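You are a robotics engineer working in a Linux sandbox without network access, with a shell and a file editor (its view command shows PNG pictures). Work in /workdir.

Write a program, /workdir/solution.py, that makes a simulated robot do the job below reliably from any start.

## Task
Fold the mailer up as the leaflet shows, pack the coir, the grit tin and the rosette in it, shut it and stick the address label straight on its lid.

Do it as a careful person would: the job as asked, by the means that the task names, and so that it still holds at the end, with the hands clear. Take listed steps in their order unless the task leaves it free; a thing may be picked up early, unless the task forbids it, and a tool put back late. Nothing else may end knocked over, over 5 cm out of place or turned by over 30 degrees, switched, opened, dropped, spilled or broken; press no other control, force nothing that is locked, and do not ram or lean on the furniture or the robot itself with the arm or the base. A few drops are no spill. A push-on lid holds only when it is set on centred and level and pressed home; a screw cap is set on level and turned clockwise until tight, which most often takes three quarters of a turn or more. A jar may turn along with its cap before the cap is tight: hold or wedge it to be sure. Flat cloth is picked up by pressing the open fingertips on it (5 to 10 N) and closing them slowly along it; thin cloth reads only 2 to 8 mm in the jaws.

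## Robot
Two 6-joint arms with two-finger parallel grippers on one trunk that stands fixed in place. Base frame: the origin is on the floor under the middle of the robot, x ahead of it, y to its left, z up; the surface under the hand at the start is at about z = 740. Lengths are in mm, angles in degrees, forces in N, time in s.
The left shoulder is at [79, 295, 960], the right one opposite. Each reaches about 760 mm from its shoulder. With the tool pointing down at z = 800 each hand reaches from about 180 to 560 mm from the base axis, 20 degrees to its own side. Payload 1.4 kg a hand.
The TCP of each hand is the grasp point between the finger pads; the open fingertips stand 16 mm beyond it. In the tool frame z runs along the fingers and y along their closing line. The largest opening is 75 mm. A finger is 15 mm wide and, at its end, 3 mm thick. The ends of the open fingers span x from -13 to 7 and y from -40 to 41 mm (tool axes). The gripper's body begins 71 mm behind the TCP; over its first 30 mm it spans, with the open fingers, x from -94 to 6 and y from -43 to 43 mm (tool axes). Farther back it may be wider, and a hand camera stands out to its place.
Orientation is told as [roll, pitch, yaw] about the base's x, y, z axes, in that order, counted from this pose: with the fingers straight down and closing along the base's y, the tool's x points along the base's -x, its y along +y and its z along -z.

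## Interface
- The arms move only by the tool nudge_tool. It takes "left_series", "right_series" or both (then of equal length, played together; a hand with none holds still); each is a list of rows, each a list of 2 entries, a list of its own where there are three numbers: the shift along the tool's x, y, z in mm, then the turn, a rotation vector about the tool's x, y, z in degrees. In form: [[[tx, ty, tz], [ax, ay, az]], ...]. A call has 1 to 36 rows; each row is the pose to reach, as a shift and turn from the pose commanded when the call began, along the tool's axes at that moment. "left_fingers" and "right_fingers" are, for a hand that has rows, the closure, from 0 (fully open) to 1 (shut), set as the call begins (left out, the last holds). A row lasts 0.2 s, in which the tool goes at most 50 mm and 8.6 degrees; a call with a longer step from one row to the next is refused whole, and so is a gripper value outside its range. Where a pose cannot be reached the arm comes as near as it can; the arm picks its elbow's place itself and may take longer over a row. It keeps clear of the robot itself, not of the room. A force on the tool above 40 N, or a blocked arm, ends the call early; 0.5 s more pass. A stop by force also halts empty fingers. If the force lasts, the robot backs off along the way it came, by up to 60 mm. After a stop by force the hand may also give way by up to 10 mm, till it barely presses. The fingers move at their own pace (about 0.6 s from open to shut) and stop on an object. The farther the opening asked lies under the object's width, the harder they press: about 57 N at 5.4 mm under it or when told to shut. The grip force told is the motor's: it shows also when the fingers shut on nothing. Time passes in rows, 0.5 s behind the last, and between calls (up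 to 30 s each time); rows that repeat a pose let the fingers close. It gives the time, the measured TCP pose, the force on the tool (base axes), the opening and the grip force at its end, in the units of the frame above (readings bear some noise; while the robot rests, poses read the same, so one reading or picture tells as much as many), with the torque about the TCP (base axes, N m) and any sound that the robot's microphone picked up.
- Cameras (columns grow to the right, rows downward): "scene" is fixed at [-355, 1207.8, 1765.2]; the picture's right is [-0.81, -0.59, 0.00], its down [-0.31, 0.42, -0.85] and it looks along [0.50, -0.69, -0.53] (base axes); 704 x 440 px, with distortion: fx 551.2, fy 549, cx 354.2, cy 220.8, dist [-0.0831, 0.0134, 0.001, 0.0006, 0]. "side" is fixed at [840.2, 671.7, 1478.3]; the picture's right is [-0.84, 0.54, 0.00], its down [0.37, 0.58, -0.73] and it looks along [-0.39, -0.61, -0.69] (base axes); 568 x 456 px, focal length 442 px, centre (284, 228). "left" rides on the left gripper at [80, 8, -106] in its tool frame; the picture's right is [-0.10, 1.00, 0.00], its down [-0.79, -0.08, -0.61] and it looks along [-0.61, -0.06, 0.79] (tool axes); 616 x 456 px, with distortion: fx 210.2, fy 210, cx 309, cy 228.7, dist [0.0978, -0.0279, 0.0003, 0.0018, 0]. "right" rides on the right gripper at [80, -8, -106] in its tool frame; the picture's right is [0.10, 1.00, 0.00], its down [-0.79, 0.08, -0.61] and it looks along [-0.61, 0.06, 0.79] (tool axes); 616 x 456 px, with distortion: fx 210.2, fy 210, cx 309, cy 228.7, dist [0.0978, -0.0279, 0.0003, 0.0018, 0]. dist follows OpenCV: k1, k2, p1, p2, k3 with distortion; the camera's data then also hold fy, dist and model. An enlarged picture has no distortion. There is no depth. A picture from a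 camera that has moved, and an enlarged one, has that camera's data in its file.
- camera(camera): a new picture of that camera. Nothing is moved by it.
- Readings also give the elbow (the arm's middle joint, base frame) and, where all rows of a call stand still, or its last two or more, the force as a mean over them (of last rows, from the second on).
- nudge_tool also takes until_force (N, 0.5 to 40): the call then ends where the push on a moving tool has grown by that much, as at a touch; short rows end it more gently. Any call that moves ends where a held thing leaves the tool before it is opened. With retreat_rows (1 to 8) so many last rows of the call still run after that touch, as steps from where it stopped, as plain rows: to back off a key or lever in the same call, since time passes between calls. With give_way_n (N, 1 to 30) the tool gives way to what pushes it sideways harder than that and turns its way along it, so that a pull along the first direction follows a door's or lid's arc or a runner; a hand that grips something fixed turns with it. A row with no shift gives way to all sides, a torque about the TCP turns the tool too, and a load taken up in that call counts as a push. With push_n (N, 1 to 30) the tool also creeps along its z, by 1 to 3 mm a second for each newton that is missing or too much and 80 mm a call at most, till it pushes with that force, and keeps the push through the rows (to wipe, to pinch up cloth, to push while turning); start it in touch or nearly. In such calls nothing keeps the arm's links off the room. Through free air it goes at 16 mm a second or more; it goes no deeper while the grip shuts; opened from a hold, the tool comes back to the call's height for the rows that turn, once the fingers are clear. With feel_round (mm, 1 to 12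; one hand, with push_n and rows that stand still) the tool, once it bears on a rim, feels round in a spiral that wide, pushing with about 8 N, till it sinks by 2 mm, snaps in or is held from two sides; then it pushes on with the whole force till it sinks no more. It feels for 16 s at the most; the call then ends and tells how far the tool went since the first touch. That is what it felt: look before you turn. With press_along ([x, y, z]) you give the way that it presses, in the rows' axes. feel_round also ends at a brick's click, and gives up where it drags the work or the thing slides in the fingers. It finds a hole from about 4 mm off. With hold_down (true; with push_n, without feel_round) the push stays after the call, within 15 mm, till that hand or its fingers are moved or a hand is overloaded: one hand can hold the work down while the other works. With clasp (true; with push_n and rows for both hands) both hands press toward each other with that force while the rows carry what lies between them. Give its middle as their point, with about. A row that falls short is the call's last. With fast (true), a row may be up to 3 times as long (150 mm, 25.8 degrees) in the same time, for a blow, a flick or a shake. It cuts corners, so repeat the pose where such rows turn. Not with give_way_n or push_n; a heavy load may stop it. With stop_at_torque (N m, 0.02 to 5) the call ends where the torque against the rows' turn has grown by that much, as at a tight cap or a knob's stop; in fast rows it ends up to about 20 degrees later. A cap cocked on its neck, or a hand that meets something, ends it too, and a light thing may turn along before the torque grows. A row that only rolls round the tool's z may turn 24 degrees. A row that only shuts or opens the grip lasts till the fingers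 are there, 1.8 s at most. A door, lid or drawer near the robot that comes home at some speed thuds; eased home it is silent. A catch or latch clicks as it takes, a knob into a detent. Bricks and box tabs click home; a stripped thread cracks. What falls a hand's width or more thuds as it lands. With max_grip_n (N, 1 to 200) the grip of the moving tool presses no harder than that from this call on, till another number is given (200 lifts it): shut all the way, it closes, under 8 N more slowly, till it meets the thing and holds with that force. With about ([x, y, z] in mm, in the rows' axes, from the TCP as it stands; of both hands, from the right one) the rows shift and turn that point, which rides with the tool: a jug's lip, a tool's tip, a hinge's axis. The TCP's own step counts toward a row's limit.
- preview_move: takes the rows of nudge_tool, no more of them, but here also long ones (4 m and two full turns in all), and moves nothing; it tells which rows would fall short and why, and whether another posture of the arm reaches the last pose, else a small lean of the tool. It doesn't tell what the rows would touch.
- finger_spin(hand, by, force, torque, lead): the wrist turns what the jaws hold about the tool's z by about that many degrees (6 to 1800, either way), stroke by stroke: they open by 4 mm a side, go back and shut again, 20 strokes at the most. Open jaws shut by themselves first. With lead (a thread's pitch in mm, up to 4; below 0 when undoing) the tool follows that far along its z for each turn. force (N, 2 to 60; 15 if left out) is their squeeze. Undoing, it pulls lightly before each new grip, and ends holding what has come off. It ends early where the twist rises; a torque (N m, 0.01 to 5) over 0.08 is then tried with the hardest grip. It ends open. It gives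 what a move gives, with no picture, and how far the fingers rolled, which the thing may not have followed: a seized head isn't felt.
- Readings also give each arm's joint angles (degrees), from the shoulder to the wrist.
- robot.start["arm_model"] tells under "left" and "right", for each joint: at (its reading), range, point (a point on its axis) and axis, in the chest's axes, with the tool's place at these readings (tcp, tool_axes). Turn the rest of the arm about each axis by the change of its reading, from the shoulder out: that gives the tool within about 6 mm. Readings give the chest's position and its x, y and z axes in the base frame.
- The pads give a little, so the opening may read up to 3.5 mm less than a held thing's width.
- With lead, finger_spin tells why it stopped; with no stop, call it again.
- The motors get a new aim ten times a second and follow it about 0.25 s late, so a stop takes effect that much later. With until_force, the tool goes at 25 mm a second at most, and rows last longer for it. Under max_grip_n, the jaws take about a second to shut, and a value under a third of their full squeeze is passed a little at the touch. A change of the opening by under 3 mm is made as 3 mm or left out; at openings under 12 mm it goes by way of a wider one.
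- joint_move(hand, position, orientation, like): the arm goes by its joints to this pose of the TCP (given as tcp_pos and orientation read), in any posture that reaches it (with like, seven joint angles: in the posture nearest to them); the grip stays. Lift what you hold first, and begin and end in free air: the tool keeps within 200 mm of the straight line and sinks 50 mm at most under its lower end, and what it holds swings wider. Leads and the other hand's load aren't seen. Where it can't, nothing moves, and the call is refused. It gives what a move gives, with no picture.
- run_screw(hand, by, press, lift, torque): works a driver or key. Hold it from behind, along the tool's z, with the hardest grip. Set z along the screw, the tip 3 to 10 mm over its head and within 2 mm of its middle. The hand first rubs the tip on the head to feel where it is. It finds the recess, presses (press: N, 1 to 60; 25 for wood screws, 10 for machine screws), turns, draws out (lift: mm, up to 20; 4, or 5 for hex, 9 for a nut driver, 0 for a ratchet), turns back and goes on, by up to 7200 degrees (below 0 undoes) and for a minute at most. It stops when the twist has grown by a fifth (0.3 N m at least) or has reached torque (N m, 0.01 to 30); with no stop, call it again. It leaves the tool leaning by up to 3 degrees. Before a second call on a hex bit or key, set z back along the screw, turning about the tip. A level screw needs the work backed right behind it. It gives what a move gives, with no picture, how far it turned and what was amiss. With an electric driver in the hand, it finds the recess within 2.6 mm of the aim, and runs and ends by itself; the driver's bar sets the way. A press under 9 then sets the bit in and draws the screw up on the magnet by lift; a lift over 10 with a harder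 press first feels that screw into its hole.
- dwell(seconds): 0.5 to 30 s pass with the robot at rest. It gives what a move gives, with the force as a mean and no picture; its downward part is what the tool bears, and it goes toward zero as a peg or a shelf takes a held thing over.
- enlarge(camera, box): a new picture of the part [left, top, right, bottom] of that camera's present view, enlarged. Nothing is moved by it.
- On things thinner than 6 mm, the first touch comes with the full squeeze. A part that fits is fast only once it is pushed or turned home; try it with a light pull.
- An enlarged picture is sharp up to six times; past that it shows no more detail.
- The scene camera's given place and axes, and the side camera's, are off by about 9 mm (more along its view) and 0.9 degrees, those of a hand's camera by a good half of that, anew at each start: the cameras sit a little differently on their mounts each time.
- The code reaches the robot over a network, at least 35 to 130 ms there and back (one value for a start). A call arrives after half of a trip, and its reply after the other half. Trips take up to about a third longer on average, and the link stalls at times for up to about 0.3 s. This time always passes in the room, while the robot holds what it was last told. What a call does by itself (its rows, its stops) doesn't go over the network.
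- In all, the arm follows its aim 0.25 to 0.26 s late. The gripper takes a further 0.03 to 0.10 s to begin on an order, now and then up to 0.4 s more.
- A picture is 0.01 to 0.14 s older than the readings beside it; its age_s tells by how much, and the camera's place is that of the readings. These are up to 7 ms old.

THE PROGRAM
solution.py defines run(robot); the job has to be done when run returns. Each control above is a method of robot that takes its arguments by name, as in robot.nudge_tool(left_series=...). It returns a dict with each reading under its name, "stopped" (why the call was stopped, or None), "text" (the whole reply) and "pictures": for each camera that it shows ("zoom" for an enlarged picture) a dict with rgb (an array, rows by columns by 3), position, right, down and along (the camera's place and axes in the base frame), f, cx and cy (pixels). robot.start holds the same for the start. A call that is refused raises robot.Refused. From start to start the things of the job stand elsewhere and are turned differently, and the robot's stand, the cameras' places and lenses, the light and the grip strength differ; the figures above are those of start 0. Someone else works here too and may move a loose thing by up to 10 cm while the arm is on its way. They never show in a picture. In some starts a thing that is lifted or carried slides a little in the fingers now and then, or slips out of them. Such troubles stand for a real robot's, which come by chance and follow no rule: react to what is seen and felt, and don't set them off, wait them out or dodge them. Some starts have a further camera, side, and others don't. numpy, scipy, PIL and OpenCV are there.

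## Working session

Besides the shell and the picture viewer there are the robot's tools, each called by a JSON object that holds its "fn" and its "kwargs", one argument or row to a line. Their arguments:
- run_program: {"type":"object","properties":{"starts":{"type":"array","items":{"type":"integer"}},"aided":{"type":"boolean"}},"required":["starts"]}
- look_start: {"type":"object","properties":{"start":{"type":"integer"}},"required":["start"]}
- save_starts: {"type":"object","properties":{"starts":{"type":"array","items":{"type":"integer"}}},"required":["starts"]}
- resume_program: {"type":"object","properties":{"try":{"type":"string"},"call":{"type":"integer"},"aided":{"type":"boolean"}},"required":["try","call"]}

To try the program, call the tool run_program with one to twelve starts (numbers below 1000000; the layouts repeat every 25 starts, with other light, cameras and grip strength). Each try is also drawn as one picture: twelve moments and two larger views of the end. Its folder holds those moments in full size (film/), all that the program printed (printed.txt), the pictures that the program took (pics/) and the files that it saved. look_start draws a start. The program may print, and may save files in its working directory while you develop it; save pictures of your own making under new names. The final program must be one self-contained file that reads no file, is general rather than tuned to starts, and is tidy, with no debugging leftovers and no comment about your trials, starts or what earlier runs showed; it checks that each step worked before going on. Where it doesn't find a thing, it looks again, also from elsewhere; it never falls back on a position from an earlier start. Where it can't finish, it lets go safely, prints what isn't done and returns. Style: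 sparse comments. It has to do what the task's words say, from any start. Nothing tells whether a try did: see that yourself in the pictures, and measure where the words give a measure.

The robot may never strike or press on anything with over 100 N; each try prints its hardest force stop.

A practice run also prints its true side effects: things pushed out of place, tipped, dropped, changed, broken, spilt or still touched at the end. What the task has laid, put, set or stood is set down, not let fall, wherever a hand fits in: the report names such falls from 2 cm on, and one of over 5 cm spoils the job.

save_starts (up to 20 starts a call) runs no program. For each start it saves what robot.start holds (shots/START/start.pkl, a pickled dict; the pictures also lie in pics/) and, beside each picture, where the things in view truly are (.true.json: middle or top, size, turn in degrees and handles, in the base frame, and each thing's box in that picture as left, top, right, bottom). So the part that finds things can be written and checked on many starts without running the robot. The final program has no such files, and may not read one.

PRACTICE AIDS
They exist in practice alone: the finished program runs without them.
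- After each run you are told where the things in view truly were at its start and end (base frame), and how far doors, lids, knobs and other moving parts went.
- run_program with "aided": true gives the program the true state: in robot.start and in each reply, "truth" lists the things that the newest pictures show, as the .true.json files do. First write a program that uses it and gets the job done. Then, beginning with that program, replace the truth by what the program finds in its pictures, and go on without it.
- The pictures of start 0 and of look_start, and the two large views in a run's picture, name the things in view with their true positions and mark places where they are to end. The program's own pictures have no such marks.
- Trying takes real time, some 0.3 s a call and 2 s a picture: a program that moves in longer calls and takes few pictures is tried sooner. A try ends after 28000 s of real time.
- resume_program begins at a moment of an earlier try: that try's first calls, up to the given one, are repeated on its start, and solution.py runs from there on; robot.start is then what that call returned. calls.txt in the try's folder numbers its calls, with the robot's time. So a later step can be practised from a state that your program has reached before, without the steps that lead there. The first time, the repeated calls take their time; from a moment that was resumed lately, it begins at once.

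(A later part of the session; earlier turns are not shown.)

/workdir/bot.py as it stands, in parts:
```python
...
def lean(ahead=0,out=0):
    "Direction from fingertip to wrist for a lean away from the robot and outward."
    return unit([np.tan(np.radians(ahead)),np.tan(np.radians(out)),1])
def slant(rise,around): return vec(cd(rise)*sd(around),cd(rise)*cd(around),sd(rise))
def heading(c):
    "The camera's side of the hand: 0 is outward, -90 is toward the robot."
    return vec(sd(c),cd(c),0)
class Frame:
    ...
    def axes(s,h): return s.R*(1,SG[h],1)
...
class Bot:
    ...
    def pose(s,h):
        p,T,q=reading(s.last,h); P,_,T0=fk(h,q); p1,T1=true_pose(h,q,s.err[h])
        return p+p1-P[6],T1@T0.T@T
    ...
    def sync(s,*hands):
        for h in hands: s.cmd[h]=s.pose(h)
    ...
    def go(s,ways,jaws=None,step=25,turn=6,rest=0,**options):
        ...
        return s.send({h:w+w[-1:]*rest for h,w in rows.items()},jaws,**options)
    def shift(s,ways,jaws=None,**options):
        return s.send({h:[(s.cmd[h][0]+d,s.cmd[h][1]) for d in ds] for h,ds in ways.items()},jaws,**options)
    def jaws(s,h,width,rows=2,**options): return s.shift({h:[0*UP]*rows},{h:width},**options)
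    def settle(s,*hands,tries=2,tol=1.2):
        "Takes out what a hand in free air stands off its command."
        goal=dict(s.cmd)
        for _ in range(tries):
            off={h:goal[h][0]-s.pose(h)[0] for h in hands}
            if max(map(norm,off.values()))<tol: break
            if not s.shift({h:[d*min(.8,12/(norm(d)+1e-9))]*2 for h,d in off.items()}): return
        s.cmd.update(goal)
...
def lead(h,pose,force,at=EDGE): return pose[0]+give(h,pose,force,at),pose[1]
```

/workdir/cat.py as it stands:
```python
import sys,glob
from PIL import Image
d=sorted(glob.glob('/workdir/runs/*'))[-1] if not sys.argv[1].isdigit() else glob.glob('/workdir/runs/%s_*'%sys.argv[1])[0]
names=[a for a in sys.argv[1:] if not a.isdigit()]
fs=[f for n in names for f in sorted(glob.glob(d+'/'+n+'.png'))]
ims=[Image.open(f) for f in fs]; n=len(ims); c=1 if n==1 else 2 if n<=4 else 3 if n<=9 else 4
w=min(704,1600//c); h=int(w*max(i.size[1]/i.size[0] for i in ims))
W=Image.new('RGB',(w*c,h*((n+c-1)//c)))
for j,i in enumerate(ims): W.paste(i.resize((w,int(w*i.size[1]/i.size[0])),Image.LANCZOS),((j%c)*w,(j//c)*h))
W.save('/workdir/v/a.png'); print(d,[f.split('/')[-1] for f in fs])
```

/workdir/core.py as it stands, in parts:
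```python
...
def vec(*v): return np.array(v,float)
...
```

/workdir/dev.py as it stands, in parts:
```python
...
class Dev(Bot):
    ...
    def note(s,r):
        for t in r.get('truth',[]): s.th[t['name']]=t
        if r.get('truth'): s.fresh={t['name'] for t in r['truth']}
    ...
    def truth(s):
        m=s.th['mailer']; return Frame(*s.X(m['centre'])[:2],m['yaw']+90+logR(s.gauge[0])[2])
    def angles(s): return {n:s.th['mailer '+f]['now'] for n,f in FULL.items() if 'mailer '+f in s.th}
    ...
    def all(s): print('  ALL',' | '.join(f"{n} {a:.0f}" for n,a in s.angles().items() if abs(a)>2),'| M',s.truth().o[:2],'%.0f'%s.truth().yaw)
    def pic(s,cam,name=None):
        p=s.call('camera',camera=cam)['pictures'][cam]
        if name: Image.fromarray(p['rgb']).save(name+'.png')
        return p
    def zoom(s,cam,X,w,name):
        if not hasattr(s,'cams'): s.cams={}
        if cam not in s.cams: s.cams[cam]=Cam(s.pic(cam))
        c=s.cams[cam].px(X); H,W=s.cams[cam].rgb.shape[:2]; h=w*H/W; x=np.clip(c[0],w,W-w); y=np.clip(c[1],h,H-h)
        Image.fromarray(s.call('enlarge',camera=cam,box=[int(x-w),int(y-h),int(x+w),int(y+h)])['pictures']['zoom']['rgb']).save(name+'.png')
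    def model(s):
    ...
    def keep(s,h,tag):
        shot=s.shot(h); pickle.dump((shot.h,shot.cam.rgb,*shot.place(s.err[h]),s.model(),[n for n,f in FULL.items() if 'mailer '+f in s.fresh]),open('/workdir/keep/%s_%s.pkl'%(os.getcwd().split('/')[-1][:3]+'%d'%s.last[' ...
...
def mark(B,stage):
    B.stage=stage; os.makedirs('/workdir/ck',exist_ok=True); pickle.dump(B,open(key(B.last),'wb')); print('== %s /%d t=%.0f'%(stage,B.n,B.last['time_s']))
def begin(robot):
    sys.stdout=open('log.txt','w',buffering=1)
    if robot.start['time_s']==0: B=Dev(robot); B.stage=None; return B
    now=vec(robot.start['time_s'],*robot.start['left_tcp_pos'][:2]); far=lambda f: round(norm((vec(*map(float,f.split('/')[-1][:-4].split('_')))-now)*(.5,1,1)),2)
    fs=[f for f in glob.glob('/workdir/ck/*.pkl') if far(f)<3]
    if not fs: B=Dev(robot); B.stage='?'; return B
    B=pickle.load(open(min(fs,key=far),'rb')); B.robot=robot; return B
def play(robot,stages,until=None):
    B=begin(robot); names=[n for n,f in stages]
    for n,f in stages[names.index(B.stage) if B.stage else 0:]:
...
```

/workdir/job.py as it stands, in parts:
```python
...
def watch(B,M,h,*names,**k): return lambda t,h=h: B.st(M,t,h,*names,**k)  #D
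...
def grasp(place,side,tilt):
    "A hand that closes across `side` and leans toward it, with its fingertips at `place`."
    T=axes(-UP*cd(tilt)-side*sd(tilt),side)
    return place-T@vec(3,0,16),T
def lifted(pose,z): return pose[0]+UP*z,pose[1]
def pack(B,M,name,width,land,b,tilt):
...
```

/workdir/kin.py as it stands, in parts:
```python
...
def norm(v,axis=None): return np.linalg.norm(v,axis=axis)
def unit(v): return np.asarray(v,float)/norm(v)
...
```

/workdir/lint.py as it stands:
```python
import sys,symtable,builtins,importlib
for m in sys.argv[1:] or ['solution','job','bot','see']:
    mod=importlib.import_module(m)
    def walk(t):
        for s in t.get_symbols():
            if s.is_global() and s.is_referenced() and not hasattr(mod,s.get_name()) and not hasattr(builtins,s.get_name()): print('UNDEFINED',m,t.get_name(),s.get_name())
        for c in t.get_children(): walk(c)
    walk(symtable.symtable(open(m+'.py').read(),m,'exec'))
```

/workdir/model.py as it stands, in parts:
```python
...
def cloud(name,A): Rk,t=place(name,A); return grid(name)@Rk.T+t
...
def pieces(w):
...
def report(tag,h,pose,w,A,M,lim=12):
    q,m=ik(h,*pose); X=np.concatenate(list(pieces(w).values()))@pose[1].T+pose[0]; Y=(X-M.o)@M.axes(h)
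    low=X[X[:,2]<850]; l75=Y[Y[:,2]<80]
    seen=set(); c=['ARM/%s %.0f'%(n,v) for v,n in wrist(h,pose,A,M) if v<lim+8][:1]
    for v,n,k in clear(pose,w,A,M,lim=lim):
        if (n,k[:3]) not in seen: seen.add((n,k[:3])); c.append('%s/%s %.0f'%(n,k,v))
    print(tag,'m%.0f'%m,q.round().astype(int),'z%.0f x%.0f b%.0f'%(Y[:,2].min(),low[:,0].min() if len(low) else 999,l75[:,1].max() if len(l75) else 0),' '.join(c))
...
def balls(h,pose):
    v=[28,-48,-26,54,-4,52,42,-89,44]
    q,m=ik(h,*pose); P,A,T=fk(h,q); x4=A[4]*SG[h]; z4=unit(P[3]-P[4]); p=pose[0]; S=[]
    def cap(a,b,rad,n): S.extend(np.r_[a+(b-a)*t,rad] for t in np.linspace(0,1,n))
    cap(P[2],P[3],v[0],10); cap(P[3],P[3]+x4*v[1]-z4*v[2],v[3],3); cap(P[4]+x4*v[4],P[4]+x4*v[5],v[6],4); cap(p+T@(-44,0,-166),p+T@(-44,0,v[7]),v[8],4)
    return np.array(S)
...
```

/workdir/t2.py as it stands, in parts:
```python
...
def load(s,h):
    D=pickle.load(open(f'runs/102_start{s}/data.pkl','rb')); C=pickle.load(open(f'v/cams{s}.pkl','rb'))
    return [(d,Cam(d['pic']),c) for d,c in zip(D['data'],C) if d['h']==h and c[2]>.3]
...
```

{"fn": "resume_program", "kwargs": {
  "try": "115_start15",
  "call": 266,
  "aided": true
}}

```text
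start 15: the program crashed; ended at 496 s after 0 calls; force stops 0; side effects: none; picture: runs/116_start15/film.png
truly, at the start (base frame, mm): mailer middle [368.0, 19.0, 741.0], turned -91.0 degrees; coir middle [482.0, 425.0, 760.0], turned -83.0 degrees; mailer inside top [372.0, 19.0, 743.0], turned -91.0 degrees; grit tin middle [398.0, 415.0, 760.0], turned -83.0 degrees; rosette middle [315.0, 407.0, 766.0], turned -83.0 degrees; address label middle [375.0, -320.0, 815.0], turned -100.0 degrees; mailer right front ear middle [269.0, -109.0, 741.0], turned to -0.0 degrees (shut 90.0, open 0.0); mailer front wall middle [269.0, 20.0, 741.0], turned to 0.0 degrees (shut 90.0, open 0.0); mailer right outer wall middle [366.0, -119.0, 741.0], turned to 0.0 degrees (shut 90.0, open 0.0); mailer right wall top middle [365.0, -157.0, 741.0], turned to 0.0 degrees (shut 90.0, open 0.0); mailer right inner wall middle [365.0, -194.0, 741.0], turned to 0.0 degrees (shut 90.0, open 0.0); mailer left front ear middle [272.0, 149.0, 741.0], turned to -0.0 degrees (shut 90.0, open 0.0); mailer right back ear middle [463.0, -111.0, 741.0], turned to 0.0 degrees (shut 90.0, open 0.0); mailer back wall middle [466.0, 18.0, 741.0], turned to -0.0 degrees (shut 90.0, open 0.0); mailer left outer wall middle [369.0, 157.0, 741.0], turned to 0.0 degrees (shut 90.0, open 0.0); goods board middle [398.0, 415.0, 744.0], turned -83.0 degrees
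truly, at the end (base frame, mm): mailer middle [392.0, 79.0, 741.0], turned -90.0 degrees; coir middle [482.0, 425.0, 760.0], turned -83.0 degrees; mailer inside top [396.0, 79.0, 743.0], turned -90.0 degrees; grit tin middle [398.0, 415.0, 760.0], turned -83.0 degrees; rosette middle [315.0, 407.0, 766.0], turned -83.0 degrees; address label middle [375.0, -320.0, 815.0], turned -100.0 degrees; mailer left wall top middle [393.0, 179.0, 810.0], turned to 91.7 degrees (shut 90.0, open 0.0); mailer left inner wall middle [393.0, 176.0, 776.0], turned to 87.7 degrees (shut 90.0, open 0.0); mailer left outer wall middle [393.0, 183.0, 776.0], turned to 89.6 degrees (shut 90.0, open 0.0); mailer left lid wing middle [461.0, 197.0, 874.0], turned to 4.6 degrees (shut 90.0, open 0.0); mailer left front ear middle [358.0, 180.0, 775.0], turned to 89.6 degrees (shut 90.0, open 0.0); mailer lid middle [462.0, 79.0, 873.0], turned to -3.5 degrees (shut 90.0, open 0.0); mailer front wall middle [328.0, 80.0, 776.0], turned to 89.2 degrees (shut 90.0, open 0.0); mailer back wall middle [457.0, 79.0, 776.0], turned to 89.2 degrees (shut 90.0, open 0.0); mailer right lid wing middle [462.0, -39.0, 874.0], turned to -1.2 degrees (shut 90.0, open 0.0); mailer tuck flap middle [469.0, 79.0, 966.0], turned to 0.2 degrees (shut 90.0, open 0.0)
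truly, parts that move: mailer right front ear turns from 90 (shut) to 0 (open) degrees: -0 at the start, -0 to -0 on the way, -0 at the end; mailer front wall turns from 90 (shut) to 0 (open) degrees: 0 at the start, 0 to 89.2 on the way, 89.2 at the end; mailer right outer wall turns from 90 (shut) to 0 (open) degrees: 0 at the start, 0 to 0 on the way, 0 at the end; mailer right wall top turns from 90 (shut) to 0 (open) degrees: 0 at the start, 0 to 0 on the way, 0 at the end; mailer right inner wall turns from 90 (shut) to 0 (open) degrees: 0 at the start, 0 to 0 on the way, 0 at the end; mailer left front ear turns from 90 (shut) to 0 (open) degrees: -0 at the start, -0 to 90 on the way, 89.6 at the end; mailer right back ear turns from 90 (shut) to 0 (open) degrees: 0 at the start, 0 to 0 on the way, 0 at the end; mailer back wall turns from 90 (shut) to 0 (open) degrees: -0 at the start, -0 to 89.2 on the way, 89.2 at the end
Traceback (most recent call last):
  File "solution.py", line 5, in run
    B=pickle.load(open(sorted(glob.glob("/workdir/ck/471.*"))[0],"rb")); begin(robot); B.robot=robot; B.last=robot.start; B.note(robot.start); B.sync(L,R); B.n=266; M=B.truth()
                       ~~~~~~~~~~~~~~~~~~~~~~~~~~~~~~~~~~~~~~^^^
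IndexError: list index out of range
```

```bash
cd /workdir; ./lg; python3 cat.py 'g?' 'h?' i
```

```text
  File "<frozen runpy>", line 203, in _run_module_as_main
  File "<frozen runpy>", line 88, in _run_code
  File "solution.py", line 5, in run
    B=pickle.load(open(sorted(glob.glob("/workdir/ck/471.*"))[0],"rb")); begin(robot); B.robot=robot; B.last=robot.start; B.note(robot.start); B.sync(L,R); B.n=266; M=B.truth()
                       ~~~~~~~~~~~~~~~~~~~~~~~~~~~~~~~~~~~~~~^^^
IndexError: list index out of range
266 495.8 s nudge_toolcat: /workdir/runs/116_start15/log.txt: No such file or directory
Traceback (most recent call last):
  File "/workdir/cat.py", line 7, in <module>
    w=min(704,1600//c); h=int(w*max(i.size[1]/i.size[0] for i in ims))
                                ~~~^^^^^^^^^^^^^^^^^^^^^^^^^^^^^^^^^^
ValueError: max() iterable argument is empty
```

View /workdir/v/a.png

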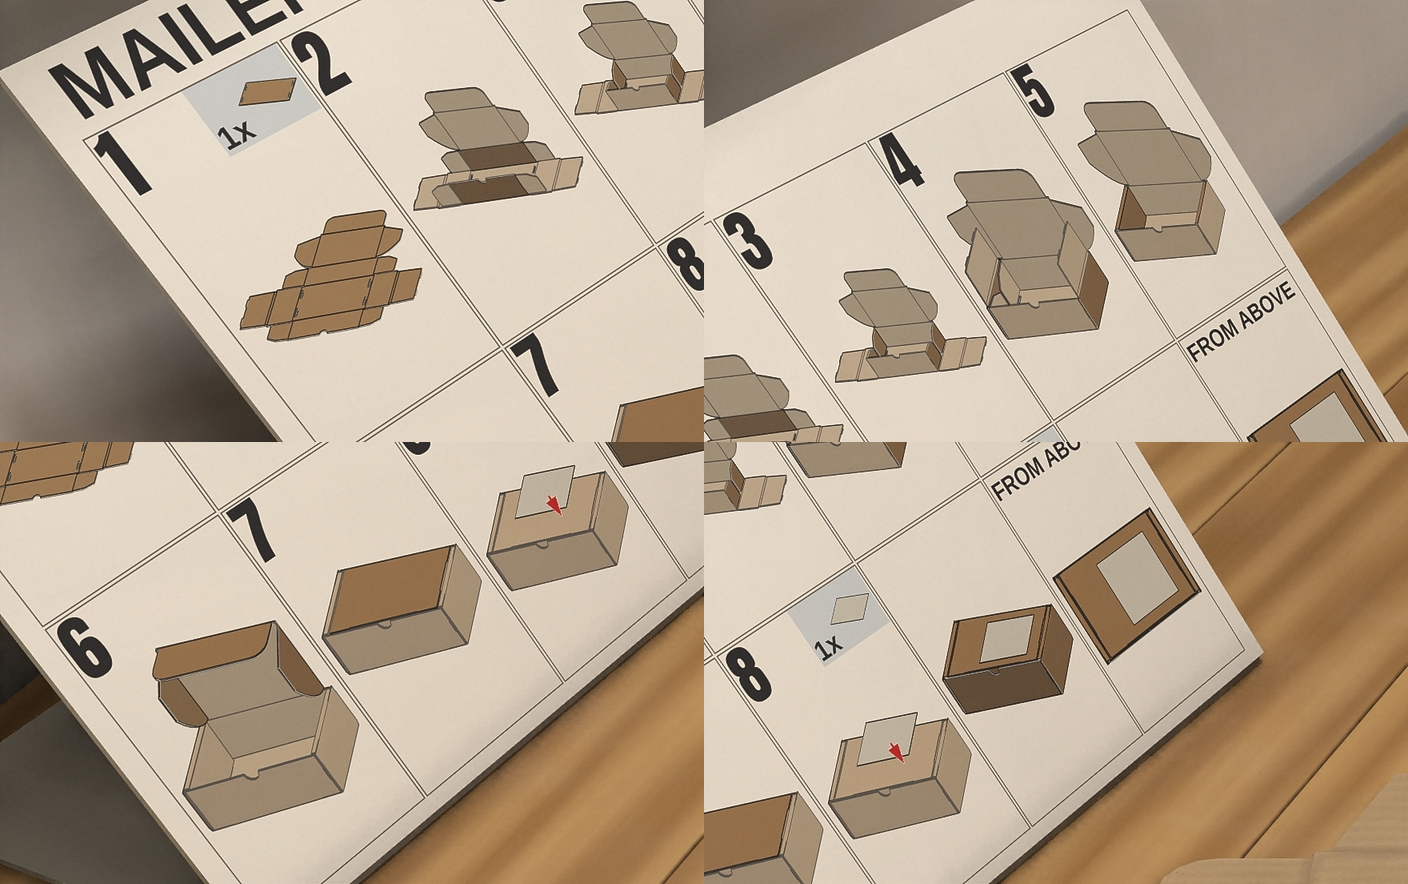

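```bash
cd /workdir; python3 - <<'E'
s=open('dev.py').read()
s=s.replace("""    if not fs: B=Dev(robot); B.stage='?'; return B
""","""    if not fs:
        f=max([f for f in glob.glob('/workdir/ck/*.pkl') if float(f.split('/')[-1].split('_')[0])<now[0]],key=os.path.getmtime); print('older',f)
        B=pickle.load(open(f,'rb')); B.robot=robot; B.last=robot.start; B.note(robot.start); B.sync(L,R); return B
""")
open('dev.py','w').write(s)
E
cat > solution.py <<'E'
import sys; sys.path.insert(0,'/workdir')
from dev import *
from job import *
def run(robot):
    B=begin(robot); B.n=266; M=B.truth()
    B.go({L:[lifted(B.cmd[L],60),M(L,(-20,260,160))]}); B.pic(L)
    pack(B,M,'coir',44,-47,-49,26); pack(B,M,'grit tin',51,21,10,14); pack(B,M,'rosette',46,65,59,8); B.pic(L,'i')
    mark(B,'packed')
E
```

```text
(no output)
```

{"fn": "resume_program", "kwargs": {
  "try": "115_start15",
  "call": 266,
  "aided": true
}}

```text
start 15: the program ran to its end; ended at 572 s after 40 calls; force stops 0; side effects: parcel coir was dropped, not set down; coir was let fall 9 cm into its place; picture: runs/117_start15/film.png
truly, at the start (base frame, mm): mailer middle [368.0, 19.0, 741.0], turned -91.0 degrees; coir middle [482.0, 425.0, 760.0], turned -83.0 degrees; mailer inside top [372.0, 19.0, 743.0], turned -91.0 degrees; grit tin middle [398.0, 415.0, 760.0], turned -83.0 degrees; rosette middle [315.0, 407.0, 766.0], turned -83.0 degrees; address label middle [375.0, -320.0, 815.0], turned -100.0 degrees; mailer right front ear middle [269.0, -109.0, 741.0], turned to -0.0 degrees (shut 90.0, open 0.0); mailer front wall middle [269.0, 20.0, 741.0], turned to 0.0 degrees (shut 90.0, open 0.0); mailer right outer wall middle [366.0, -119.0, 741.0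], turned to 0.0 degrees (shut 90.0, open 0.0); mailer right wall top middle [365.0, -157.0, 741.0], turned to 0.0 degrees (shut 90.0, open 0.0); mailer right inner wall middle [365.0, -194.0, 741.0], turned to 0.0 degrees (shut 90.0, open 0.0); mailer left front ear middle [272.0, 149.0, 741.0], turned to -0.0 degrees (shut 90.0, open 0.0); mailer right back ear middle [463.0, -111.0, 741.0], turned to 0.0 degrees (shut 90.0, open 0.0); mailer back wall middle [466.0, 18.0, 741.0], turned to -0.0 degrees (shut 90.0, open 0.0); mailer left outer wall middle [369.0, 157.0, 741.0], turned to 0.0 degrees (shut 90.0, open 0.0); goods board middle [398.0, 415.0, 744.0], turned -83.0 degrees
truly, at the end (base frame, mm): mailer middle [400.0, 74.0, 741.0], turned -91.0 degrees; coir middle [465.0, 376.0, 760.0], turned -60.0 degrees; mailer inside top [404.0, 74.0, 743.0], turned -91.0 degrees; grit tin middle [393.0, 90.0, 754.0], turned -137.0 degrees; rosette middle [386.0, 137.0, 760.0], turned 162.0 degrees; address label middle [375.0, -320.0, 815.0], turned -100.0 degrees; mailer left wall top middle [402.0, 174.0, 810.0], turned to 91.7 degrees (shut 90.0, open 0.0); mailer left inner wall middle [402.0, 171.0, 776.0], turned to 87.7 degrees (shut 90.0, open 0.0); mailer left outer wall middle [402.0, 178.0, 776.0], turned to 89.6 degrees (shut 90.0, open 0.0); mailer left lid wing middle [472.0, 190.0, 874.0], turned to 4.6 degrees (shut 90.0, open 0.0); mailer lid middle [471.0, 73.0, 873.0], turned to -4.6 degrees (shut 90.0, open 0.0); mailer front wall middle [336.0, 76.0, 776.0], turned to 89.3 degrees (shut 90.0, open 0.0); mailer back wall middle [464.0, 73.0, 776.0], turned to 89.2 degrees (shut 90.0, open 0.0); mailer tuck flap middle [480.0, 72.0, 965.0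], turned to -1.1 degrees (shut 90.0, open 0.0); mailer right lid wing middle [469.0, -45.0, 873.0], turned to -1.2 degrees (shut 90.0, open 0.0); mailer right wall top middle [398.0, -26.0, 810.0], turned to 92.6 degrees (shut 90.0, open 0.0)
truly, parts that move: mailer right front ear turns from 90 (shut) to 0 (open) degrees: -0 at the start, -0 to 89.6 on the way, 89.6 at the end; mailer front wall turns from 90 (shut) to 0 (open) degrees: 0 at the start, 0 to 89.3 on the way, 89.3 at the end; mailer right outer wall turns from 90 (shut) to 0 (open) degrees: 0 at the start, 0 to 89.6 on the way, 89.6 at the end; mailer right wall top turns from 90 (shut) to 0 (open) degrees: 0 at the start, 0 to 92.7 on the way, 92.6 at the end; mailer right inner wall turns from 90 (shut) to 0 (open) degrees: 0 at the start, 0 to 86.8 on the way, 86.8 at the end; mailer left front ear turns from 90 (shut) to 0 (open) degrees: -0 at the start, -0 to 89.6 on the way, 89.6 at the end; mailer right back ear turns from 90 (shut) to 0 (open) degrees: 0 at the start, 0 to 89.6 on the way, 89.6 at the end; mailer back wall turns from 90 (shut) to 0 (open) degrees: -0 at the start, -0 to 89.2 on the way, 89.2 at the end
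```

```bash
cd /workdir; ./lg; python3 cat.py 'g?' 'h?' i
```

```text
older /workdir/ck/470.6_365.6_121.5.pkl
coir (array([-10.3,  48. ,  85.2,  45.2, 116. ,  86.4]), np.float64(31.642498505677864))
43.4 8.1
    #275 left hand out of reach, approached as far as the a..(row 9: joint 6 at its end (1 is at the shoulder); short by 13.0 mm and 6.0 degrees)
43.4
    #277 left hand out of reach, approached as far as the a..(row 1: joint 6 at its end (1 is at the shoulder); short by 12.0 mm and 5.0 degrees)
down l [ 77 299 108] F [2 1 1] w43 lid=? M 0 0 r0 t0
    #279 left hand out of reach, approached as far as the a..(row 1: joint 6 at its end (1 is at the shoulder); short by 14.0 mm and 6.0 degrees)
coir [ 73. 297.  20.] 0
up l [ 76 299 108] F [-5  0 -1] w54 lid=? M 0 0 r0 t0
grit tin (array([-17.2,  32.2, 113.3,  26.4,  78.5, -54.3]), np.float64(61.608746637155065))
49.3 15.3
49.3
    #290 the left forearm leant on something, up to 20 N
down l [-2  9 11] F [-6  5  2] w49 lid=? M 4 -4 r-2 t2
grit tin [-1. 10. 14.] 0
up l [  2  13 109] F [ 0 -1 -3] w59 lid=-5 M 6 -5 r-1 t0
rosette (array([-21.2,  22.7, 129.7,  19.6,  90.1,   0.8]), np.float64(45.307142443553715))
39.9 8.8
39.9
down l [-3 58 11] F [-5  4  2] w40 lid=-6 M 8 -5 r-1 t1
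rosette [-6. 58. 20.] 0
up l [  1  58 109] F [ 0 -1 -4] w50 lid=-5 M 8 -5 r-1 t0
== packed /306 t=572
306 572.3 s camera
/workdir/runs/117_start15 ['gc.png', 'gg.png', 'gr.png', 'hc.png', 'hg.png', 'hr.png', 'i.png']
```

View /workdir/v/a.png

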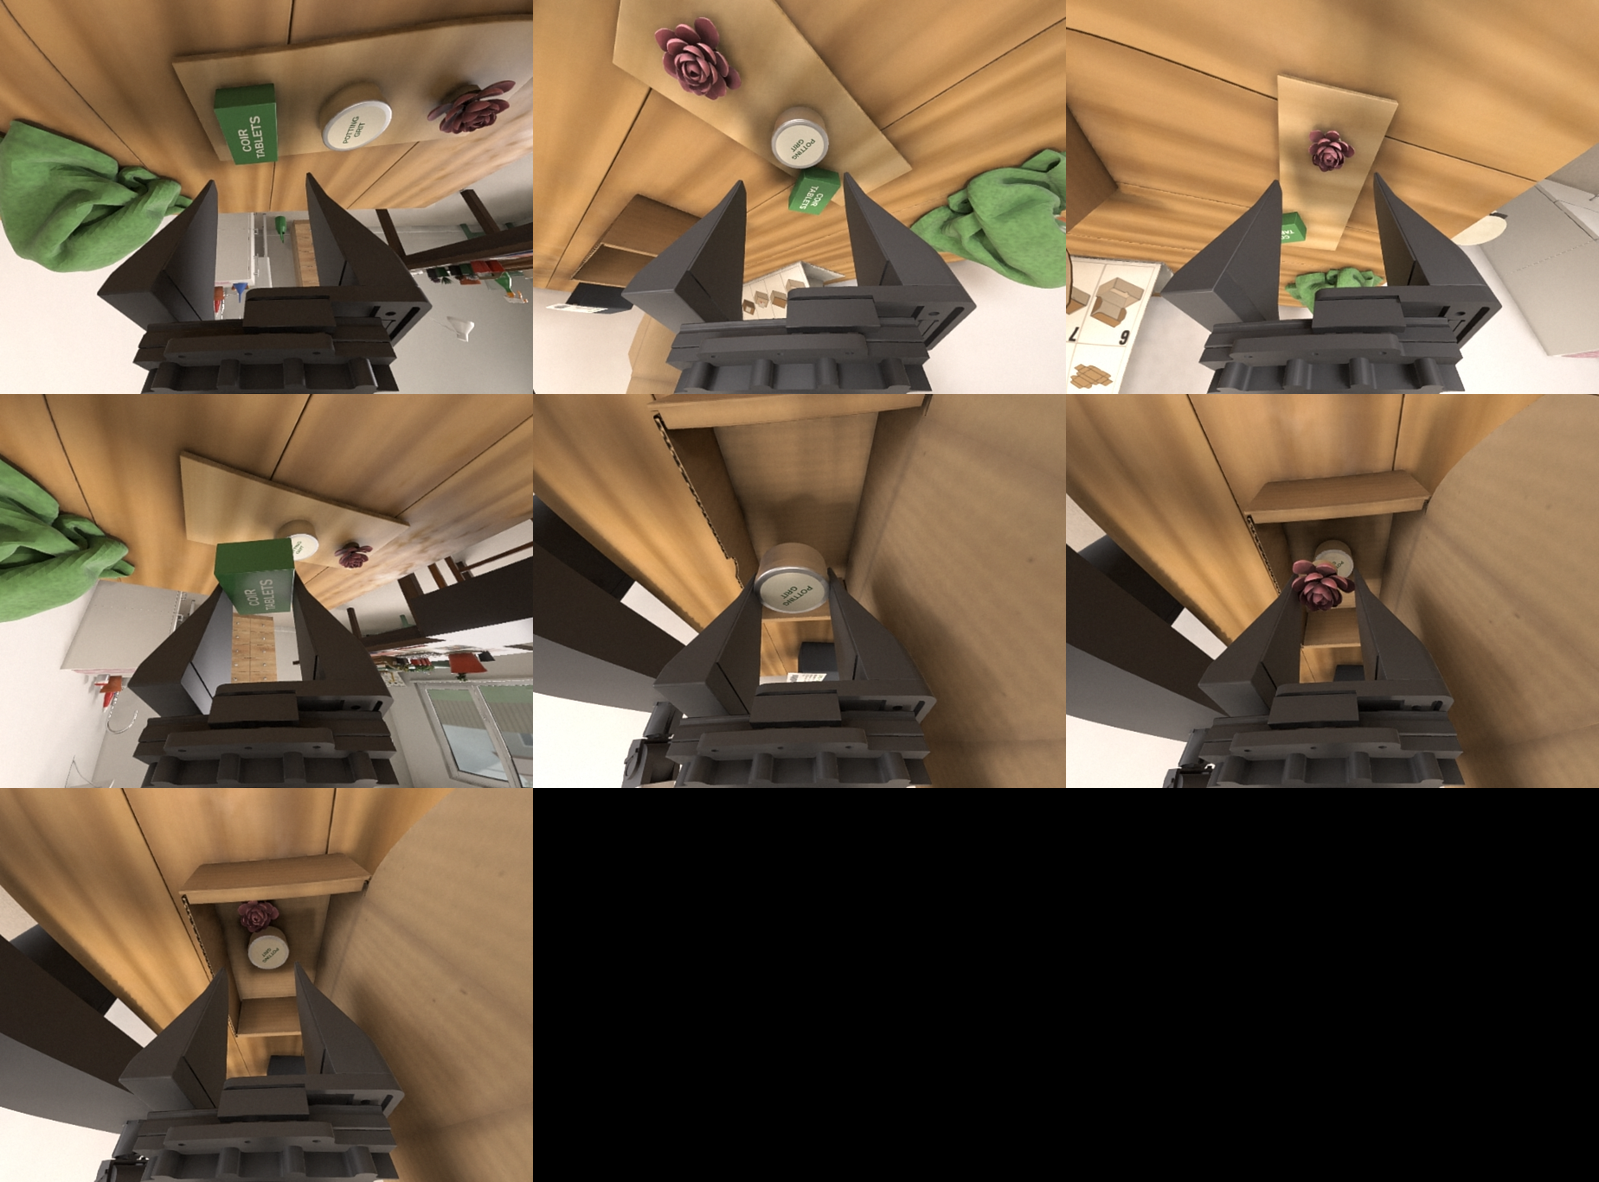

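```bash
cd /workdir; cat > chk.py <<'E'
import model, job, numpy as np
from job import *
def rep(tag,h,pose,w,A,M,lim=14): model.report(tag,h,pose,w,A,M,lim)
BOX=dict(front=90,back=90,fe=90,be=90,outer=90,top=90,inner=90,lid=-4)
E
python3 - <<'E'
from chk import *
for x,y in ((390,75),(390,0),(350,75)):
  M=Frame(x,y,0)
  for b,tilt,w in ((-49,26,54),(10,14,60),(59,8,52)):
    for a,ah in ((-2,0),(2,-8)):
        up=unit(vec(np.tan(np.radians(ah)),sd(tilt),cd(tilt)))
        rep('%d %d b%d ah%d'%(x,y,b,ah),L,M(L,(a,b,9),up,0,vec(3,0,16)),w,BOX,M)
E
```

```text
390 75 b-49 ah0 m67 [ 36  40 103  21  69 -51] z7 x337 b87 ARM/tuck -1 base/tip+ 3 innerL/cam 5 topL/cam 5 front/fin- 6 lid/fin+ 9 front/root- 10 back/fin+ 10 feL/cam 10 beL/cam 10 outerL/cam 11 wingR/fin+ 11 back/root+ 14 lid/root+ 14
390 75 b-49 ah-8 m63 [ 38  36 112   9  75 -51] z3 x325 b87 base/tip- 0 front/fin- 2 front/root- 3 topL/cam 3 innerL/cam 3 feL/cam 8 outerL/cam 9 front/body 12 beL/cam 13
390 75 b10 ah0 m58 [ 33  39 103  30  78 -56] z8 x334 b30 ARM/tuck -4 base/tip+ 4 front/fin- 6 front/root- 6 lid/fin+ 7 back/fin+ 10 back/root+ 10 lid/root+ 10
390 75 b10 ah-8 m63 [ 35  35 112  19  83 -55] z3 x324 b33 ARM/tuck 22 front/fin- 0 base/tip- 1 front/root- 1 front/body 13 lid/fin+ 13 back/root+ 14
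390 75 b59 ah0 m55 [ 30  37 107  33  83 -60] z8 x338 b72 ARM/tuck -6 base/tip+ 5 lid/fin+ 10 front/root- 10 front/fin- 11
390 75 b59 ah-8 m59 [ 32  33 115  21  87 -59] z4 x330 b74 ARM/tuck 18 base/tip- 1 front/fin- 3 front/root- 5 front/body 13
390 0 b-49 ah0 m53 [ 44  48  88  26  71 -43] z7 x337 b87 ARM/tuck 4 base/tip+ 3 innerL/cam 5 topL/cam 5 front/fin- 6 lid/fin+ 9 front/root- 10 back/fin+ 10 feL/cam 10 beL/cam 10 outerL/cam 11 wingR/fin+ 11 back/root+ 14 lid/root+ 14
390 0 b-49 ah-8 m65 [ 46  44  97  15  78 -44] z3 x325 b87 base/tip- 0 front/fin- 2 front/root- 3 topL/cam 3 innerL/cam 3 feL/cam 8 outerL/cam 9 front/body 12 beL/cam 13
390 0 b10 ah0 m53 [ 42  46  89  35  80 -48] z8 x334 b30 ARM/tuck 1 base/tip+ 4 front/fin- 6 front/root- 6 lid/fin+ 7 back/fin+ 10 back/root+ 10 lid/root+ 10
390 0 b10 ah-8 m63 [ 44  42  97  25  86 -47] z3 x324 b33 front/fin- 0 base/tip- 1 front/root- 1 front/body 13 lid/fin+ 13 back/root+ 14
390 0 b59 ah0 m50 [ 39  44  93  38  84 -51] z8 x338 b72 ARM/tuck -1 base/tip+ 5 lid/fin+ 10 front/root- 10 front/fin- 11
390 0 b59 ah-8 m61 [ 41  40 102  27  89 -50] z4 x330 b74 base/tip- 1 front/fin- 3 front/root- 5 front/body 13
350 75 b-49 ah0 m62 [ 39  34 113  15  70 -48] z7 x297 b87 ARM/tuck 1 base/tip+ 3 innerL/cam 5 topL/cam 5 front/fin- 6 lid/fin+ 9 front/root- 10 back/fin+ 10 feL/cam 10 beL/cam 10 outerL/cam 11 wingR/fin+ 11 back/root+ 14 lid/root+ 14
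350 75 b-49 ah-8 m54 [ 42  31 121   4  77 -47] z3 x285 b87 base/tip- 0 front/fin- 2 front/root- 3 topL/cam 3 innerL/cam 3 feL/cam 8 outerL/cam 9 front/body 12 beL/cam 13
350 75 b10 ah0 m62 [ 37  33 113  25  79 -52] z8 x294 b30 ARM/tuck -2 base/tip+ 4 front/fin- 6 front/root- 6 lid/fin+ 7 back/fin+ 10 back/root+ 10 lid/root+ 10
350 75 b10 ah-8 m54 [ 39  29 121  15  84 -51] z3 x284 b33 front/fin- 0 base/tip- 1 front/root- 1 front/body 13 lid/fin+ 13 back/root+ 14
350 75 b59 ah0 m58 [ 33  31 117  28  83 -57] z8 x298 b72 ARM/tuck -4 base/tip+ 5 lid/fin+ 10 front/root- 10 front/fin- 11
350 75 b59 ah-8 m51 [ 35  28 124  17  88 -55] z4 x290 b74 ARM/tuck 20 base/tip- 1 front/fin- 3 front/root- 5 front/body 13
```

```bash
cd /workdir; cat > t5.py <<'E'
from chk import *
from scipy.spatial import ConvexHull
M=Frame(385,50,0)
names=['front','back','lid','tuck','wingL','wingR','innerL','innerR','outerL','outerR']
X=np.concatenate([model.cloud(n,BOX) for n in names]); X=X[(X[:,2]>55)][::2]@M.R.T+M.o
XT=np.concatenate([model.cloud(n,BOX) for n in names[2:6]])[::5]@M.R.T+M.o
def clr(pose,w):
    if w not in model._h: model._h[w]={k:ConvexHull(P).equations for k,P in model.pieces(w).items()}
    Y=(X-pose[0])@pose[1]; Y=Y[(abs(Y[:,1])<90)]
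    d=min((Y@E[:,:3].T+E[:,3]).max(1).min()-1.5 for k,E in model._h[w].items() if 'tip' not in k)
    S=model.balls(L,pose)[:17]
    return min(d,(np.linalg.norm(XT[:,None]-S[:,:3],axis=-1)-S[:,3]).min())
for w,heads in ((56,(-90,-70,-50,-30,-15,0)),):
  for b in (-55,-40,-20,0,20,40,55):
    row=[]
    for a in (-25,-12,0,12,25):
        best=max((clr(grasp(M.o+(a,b,9),heading(c),t),w),c,t) for c in heads for t in (5,15,22,30,38))
        row.append('%3.0f %4d %2d'%best)
    print(b,' | '.join(row))
E
time python3 t5.py
```

```text
-55  -8  -90 38 |  -1    0 15 |   0  -15 30 |  -3  -70 38 |  -5  -70 38
-40   2  -90 15 |   2  -90 22 |   2  -90 38 |   2  -70 38 |   1  -90 38
-20   7  -90 15 |   9  -90 30 |   9  -90 30 |  11  -90 38 |   3  -90 38
0   7  -90 15 |   9  -90 30 |   9  -90 30 |  11  -90 38 |   3  -90 38
20   7  -90 15 |   9  -90 30 |   9  -90 30 |  11  -90 38 |   3  -90 38
40   2  -90 15 |   2  -90 22 |   2  -90 38 |   1  -90 38 |   1  -90 38
55  -7  -30  5 |   0    0  5 |  -5  -15 30 |  -9  -90 30 |  -9  -90 38
real	0m3.025s
user	0m3.008s
sys	0m0.107s
```

```bash
cd /workdir; cat >> job.py <<'E'
def lid_watch(B,M,h): return watch(B,M,h,'lid','tuck','left wing','right wing')  #D
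def hold_front(B,M,h,b=60):
    P=lambda z,a=-62.5: M(h,(a,b,z),lean(0,15),0)
    B.travel({h:P(120,-75)},{h:30}); B.go({h:[P(85),P(42)]},rest=1); B.settle(h); B.jaws(h,0); lid_watch(B,M,h)('held')
def leave_front(B,M,h):
    B.jaws(h,30); B.shift({h:[M.axes(h)@(-z/8,z/3,z) for z in (10,30,50,80,110)]}); B.travel({h:M(h,(-60,230,170),lean(-10,10),-30)})
def on_lid(lid,u,v=0):
    "A point u along the lid from its hinge and v off its inner face."
    return vec(64-u*sd(lid)-v*cd(lid),0,70+u*cd(lid)-v*sd(lid))
def fold_wing(B,M,h,lid):
    s=lid_watch(B,M,h)
    def P(angle,r=48,off=5,force=3):
        n=on_lid(lid,0,cd(angle))-on_lid(lid,0)-vec(0,sd(angle),0)
        return lead(h,M(h,on_lid(lid,66,r*sd(angle))+(0,93+r*cd(angle),0)-n*off,slant(40,np.interp(angle,[0,60,165],[0,-5,-45])),(0,0,-1)),M.axes(h)@n*force,TIP)
    B.travel({h:P(0,110,25,0)},{h:0}); B.go({h:P(0,46,25,0)},rest=1); s('behind')
    for w in [(0,25,50),(75,100),(120,140),(155,),(168,)]:
        B.go({h:[P(v) for v in w]},step=10,rest=1); s(w[-1])
    B.go({h:[P(v,48,5,0) for v in (140,110,80,60)]+[P(50,48,30,0),P(40,100,30,0)]},step=20,rest=1); s('off')
def fold_tuck(B,M,h,lid):
    s=lid_watch(B,M,h)
    def P(lid,angle,r=30):
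        w=vec(-sd(lid+angle),0,cd(lid+angle))
        return M(h,on_lid(lid,125)+(0,45,0)+w*r+(0,(r-30)*.8,0),w*cd(40)+(0,sd(40),0),0)
    B.travel({h:P(lid,0,85)},{h:50}); B.go({h:P(lid,0)},rest=1); B.jaws(h,0); s('shut')
    for w in [[(lid,30),(-15,60)],[(-20,90)],[(-20,112)],[(-5,80),(5,55)]]:
        B.go({h:[P(*v) for v in w]},step=12,rest=1); s(w[-1])
    B.jaws(h,30); B.go({h:P(5,55,85)},rest=1); s('off')
E
python3 - <<'E'
s=open('bot.py').read()
s=s.replace('''    def shift(s,ways''','''    def travel(s,goals,jaws=None,step=35,**options):
        "Straight moves in free air on which the wrists turn as their joints do."
        ways={}
        for h,(p,T) in goals.items():
            p0,T0=s.cmd[h]; q0,q1=ik(h,p0,T0)[0],ik(h,p,T)[0]
            ways[h]=[(p0+(p-p0)*k,fk(h,q0+(q1-q0)*k)[2]) for k in (1/3,2/3)]+[(p,T)]
        return s.go(ways,jaws,step,8,1,**options)
    def shift(s,ways''')
open('bot.py','w').write(s)
E
cat > solution.py <<'E'
import sys; sys.path.insert(0,'/workdir')
from dev import *
from job import *
def run(robot):
    B=begin(robot); M=B.truth()
    hold_front(B,M,L); M=B.truth(); fold_wing(B,M,R,B.angles()['lid']); leave_front(B,M,L); B.keep(L,'wing')
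    B.travel({R:M(R,(-60,200,170),lean(-10,10),-30)})
    M=B.truth(); hold_front(B,M,R); M=B.truth(); fold_wing(B,M,L,B.angles()['lid']); B.zoom('scene',M.o+(0,0,100),110,'s1'); mark(B,'wings')
    B.travel({L:M(L,(30,200,270),lean(0,30),0)})
    fold_tuck(B,B.truth(),L,B.angles()['lid']); B.zoom('scene',M.o+(0,0,100),110,'s2'); B.all()
    mark(B,'tuck')
E
python3 lint.py job
```

```text
(no output)
```

{"fn": "resume_program", "kwargs": {
  "try": "117_start15",
  "call": 306,
  "aided": true
}}

```text
start 15: the program ran to its end; ended at 641 s after 41 calls; force stops 0; side effects: parcel front is still touched; parcel coir was dropped, not set down; coir was let fall 9 cm into its place; picture: runs/118_start15/film.png
truly, at the start (base frame, mm): mailer middle [368.0, 19.0, 741.0], turned -91.0 degrees; coir middle [482.0, 425.0, 760.0], turned -83.0 degrees; mailer inside top [372.0, 19.0, 743.0], turned -91.0 degrees; grit tin middle [398.0, 415.0, 760.0], turned -83.0 degrees; rosette middle [315.0, 407.0, 766.0], turned -83.0 degrees; address label middle [375.0, -320.0, 815.0], turned -100.0 degrees; mailer right front ear middle [269.0, -109.0, 741.0], turned to -0.0 degrees (shut 90.0, open 0.0); mailer front wall middle [269.0, 20.0, 741.0], turned to 0.0 degrees (shut 90.0, open 0.0); mailer right outer wall middle [366.0, -119.0, 741.0], turned to 0.0 degrees (shut 90.0, open 0.0); mailer right wall top middle [365.0, -157.0, 741.0], turned to 0.0 degrees (shut 90.0, open 0.0); mailer right inner wall middle [365.0, -194.0, 741.0], turned to 0.0 degrees (shut 90.0, open 0.0); mailer left front ear middle [272.0, 149.0, 741.0], turned to -0.0 degrees (shut 90.0, open 0.0); mailer right back ear middle [463.0, -111.0, 741.0],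 turned to 0.0 degrees (shut 90.0, open 0.0); mailer back wall middle [466.0, 18.0, 741.0], turned to -0.0 degrees (shut 90.0, open 0.0); mailer left outer wall middle [369.0, 157.0, 741.0], turned to 0.0 degrees (shut 90.0, open 0.0); goods board middle [398.0, 415.0, 744.0], turned -83.0 degrees
truly, at the end (base frame, mm): mailer middle [408.0, 68.0, 741.0], turned -91.0 degrees; coir middle [465.0, 376.0, 760.0], turned -60.0 degrees; mailer inside top [412.0, 68.0, 743.0], turned -91.0 degrees; grit tin middle [401.0, 84.0, 754.0], turned -136.0 degrees; rosette middle [393.0, 131.0, 760.0], turned 162.0 degrees; address label middle [375.0, -320.0, 815.0], turned -100.0 degrees; mailer right front ear middle [371.0, -32.0, 775.0], turned to 89.6 degrees (shut 90.0, open 0.0); mailer front wall middle [344.0, 69.0, 776.0], turned to 90.0 degrees (shut 90.0, open 0.0); mailer right inner wall middle [406.0, -28.0, 776.0], turned to 87.1 degrees (shut 90.0, open 0.0); mailer right wall top middle [406.0, -32.0, 810.0], turned to 92.3 degrees (shut 90.0, open 0.0); mailer right outer wall middle [406.0, -36.0, 776.0], turned to 89.6 degrees (shut 90.0, open 0.0); mailer right back ear middle [442.0, -33.0, 775.0], turned to 89.6 degrees (shut 90.0, open 0.0); mailer right lid wing middle [448.0, -29.0, 875.0], turned to 80.5 degrees (shut 90.0, open 0.0); mailer left lid wing middle [451.0, 163.0, 875.0], turned to 82.1 degrees (shut 90.0, open 0.0); mailer back wall middle [472.0, 67.0, 776.0], turned to 89.1 degrees (shut 90.0, open 0.0); mailer tuck flap middle [479.0, 67.0, 966.0], turned to -1.5 degrees (shut 90.0, open 0.0)
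truly, parts that move: mailer right front ear turns from 90 (shut) to 0 (open) degrees: -0 at the start, -0 to 89.6 on the way, 89.6 at the end; mailer front wall turns from 90 (shut) to 0 (open) degrees: 0 at the start, 0 to 91.1 on the way, 90 at the end; mailer right outer wall turns from 90 (shut) to 0 (open) degrees: 0 at the start, 0 to 89.6 on the way, 89.6 at the end; mailer right wall top turns from 90 (shut) to 0 (open) degrees: 0 at the start, 0 to 92.7 on the way, 92.3 at the end; mailer right inner wall turns from 90 (shut) to 0 (open) degrees: 0 at the start, 0 to 87.1 on the way, 87.1 at the end; mailer left front ear turns from 90 (shut) to 0 (open) degrees: -0 at the start, -0 to 89.6 on the way, 89.6 at the end; mailer right back ear turns from 90 (shut) to 0 (open) degrees: 0 at the start, 0 to 89.6 on the way, 89.6 at the end; mailer back wall turns from 90 (shut) to 0 (open) degrees: -0 at the start, -0 to 89.3 on the way, 89.1 at the end
```

```bash
cd /workdir; ./lg; python3 cat.py 's?'
```

```text
held l [-62  58  42] F [0 0 3] w2 lid=-4 tuc=? lw=5 rw=-1 M 1 1 r0 t0
behind r [ 88 139 134] F [-8  2  0] w0 lid=-4 tuc=? lw=? rw=-1 M 0 0 r0 t0
50 r [ 36 127 138] F [9 2 0] w0 lid=8 tuc=? lw=? rw=19 M -1 -1 r0 t2
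100 r [ 14  90 137] F [ 6  0 -1] w0 lid=0 tuc=? lw=? rw=100 M 1 1 r1 t0
140 r [ 30  63 138] F [-5  6  0] w0 lid=-3 tuc=-1 lw=? rw=132 M 2 1 r1 t0
155 r [ 40  56 137] F [-6  5  0] w0 lid=-4 tuc=-1 lw=? rw=144 M 2 1 r1 t0
168 r [ 51  51 136] F [-6  5  1] w0 lid=-4 tuc=-1 lw=? rw=156 M 2 1 r1 t0
off r [ 29 190 137] F [ 7 -1 -1] w0 lid=? tuc=? lw=? rw=81 M 2 1 r1 t0
held r [-62  57  42] F [-5  6  1] w2 lid=-1 tuc=? lw=? rw=81 M 2 1 r1 t0
behind l [ 86 142 133] F [ 7  2 -1] w0 lid=? tuc=? lw=5 rw=81 M 0 0 r0 t0
50 l [ 32 126 137] F [ 8  4 -1] w0 lid=? tuc=? lw=35 rw=81 M -1 0 r0 t1
100 l [ 13  85 138] F [ 5  3 -1] w0 lid=-0 tuc=? lw=104 rw=? M -1 0 r0 t0
140 l [ 28  58 137] F [2 2 1] w0 lid=-3 tuc=-1 lw=136 rw=? M -1 0 r0 t0
155 l [ 39  51 138] F [-2  2  2] w0 lid=-4 tuc=-1 lw=148 rw=? M -1 0 r0 t0
168 l [ 49  48 138] F [-7  3  0] w0 lid=-4 tuc=-1 lw=158 rw=? M -1 -1 r0 t0
off l [ 23 190 134] F [ 0  0 -1] w0 lid=? tuc=? lw=82 rw=81 M -1 -1 r0 t0
== wings /336 t=625
    #337 left hand out of reach, approached as far as the a..(row 5: joint 4 at its end (1 is at the shoulder); short by 5.0 mm and 1.0 degrees)
    #338 left hand out of reach, approached as far as the a..(row 3: joint 4 at its end (1 is at the shoulder); short by 10.0 mm and 1.0 degrees)
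shut l [ 65  45 225] F [-7  2 -2] w0 lid=-1 tuc=-2 lw=82 rw=80 M 5 -9 r-3 t0
(-15, 60) l [ 71  44 207] F [ 6 -1  0] w0 lid=-1 tuc=-2 lw=82 rw=80 M 4 -9 r-2 t0
    #342 left hand out of reach, approached as far as the a..(row 1: the arm would meet the other arm; short by 4.0 mm and 5.0 degrees)
(-20, 90) l [ 71  44 208] F [ 6 -1  0] w0 lid=-1 tuc=-2 lw=82 rw=80 M 4 -9 r-2 t0
    #343 left hand out of reach, approached as far as the a..(row 1: the arm would meet the other arm; short by 4.0 mm and 6.0 degrees)
(-20, 112) l [ 71  44 208] F [ 6 -1  0] w0 lid=-1 tuc=-2 lw=82 rw=80 M 4 -9 r-2 t0
    #344 left hand out of reach, approached as far as the a..(row 1: the arm would meet the other arm; short by 5.0 mm and 5.0 degrees)
(5, 55) l [ 71  44 208] F [ 4 -1 -1] w0 lid=-1 tuc=-2 lw=82 rw=80 M 4 -8 r-2 t0
off l [-22  87 235] F [ 4 -1  2] w30 lid=? tuc=-2 lw=82 rw=80 M 4 -8 r-2 t0
  ALL front 90 | back 89 | lid -5 | left front ear 90 | left back ear 90 | left wing 82 | left outer 90 | left top 91 | left inner 88 | right front ear 90 | right back ear 90 | right wing 80 | right outer 90 | right top 92 | right inner 87 | M [406.3  59.8] -2
== tuck /347 t=640
347 640.5 s enlarge
/workdir/runs/118_start15 ['s1.png', 's2.png']
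```

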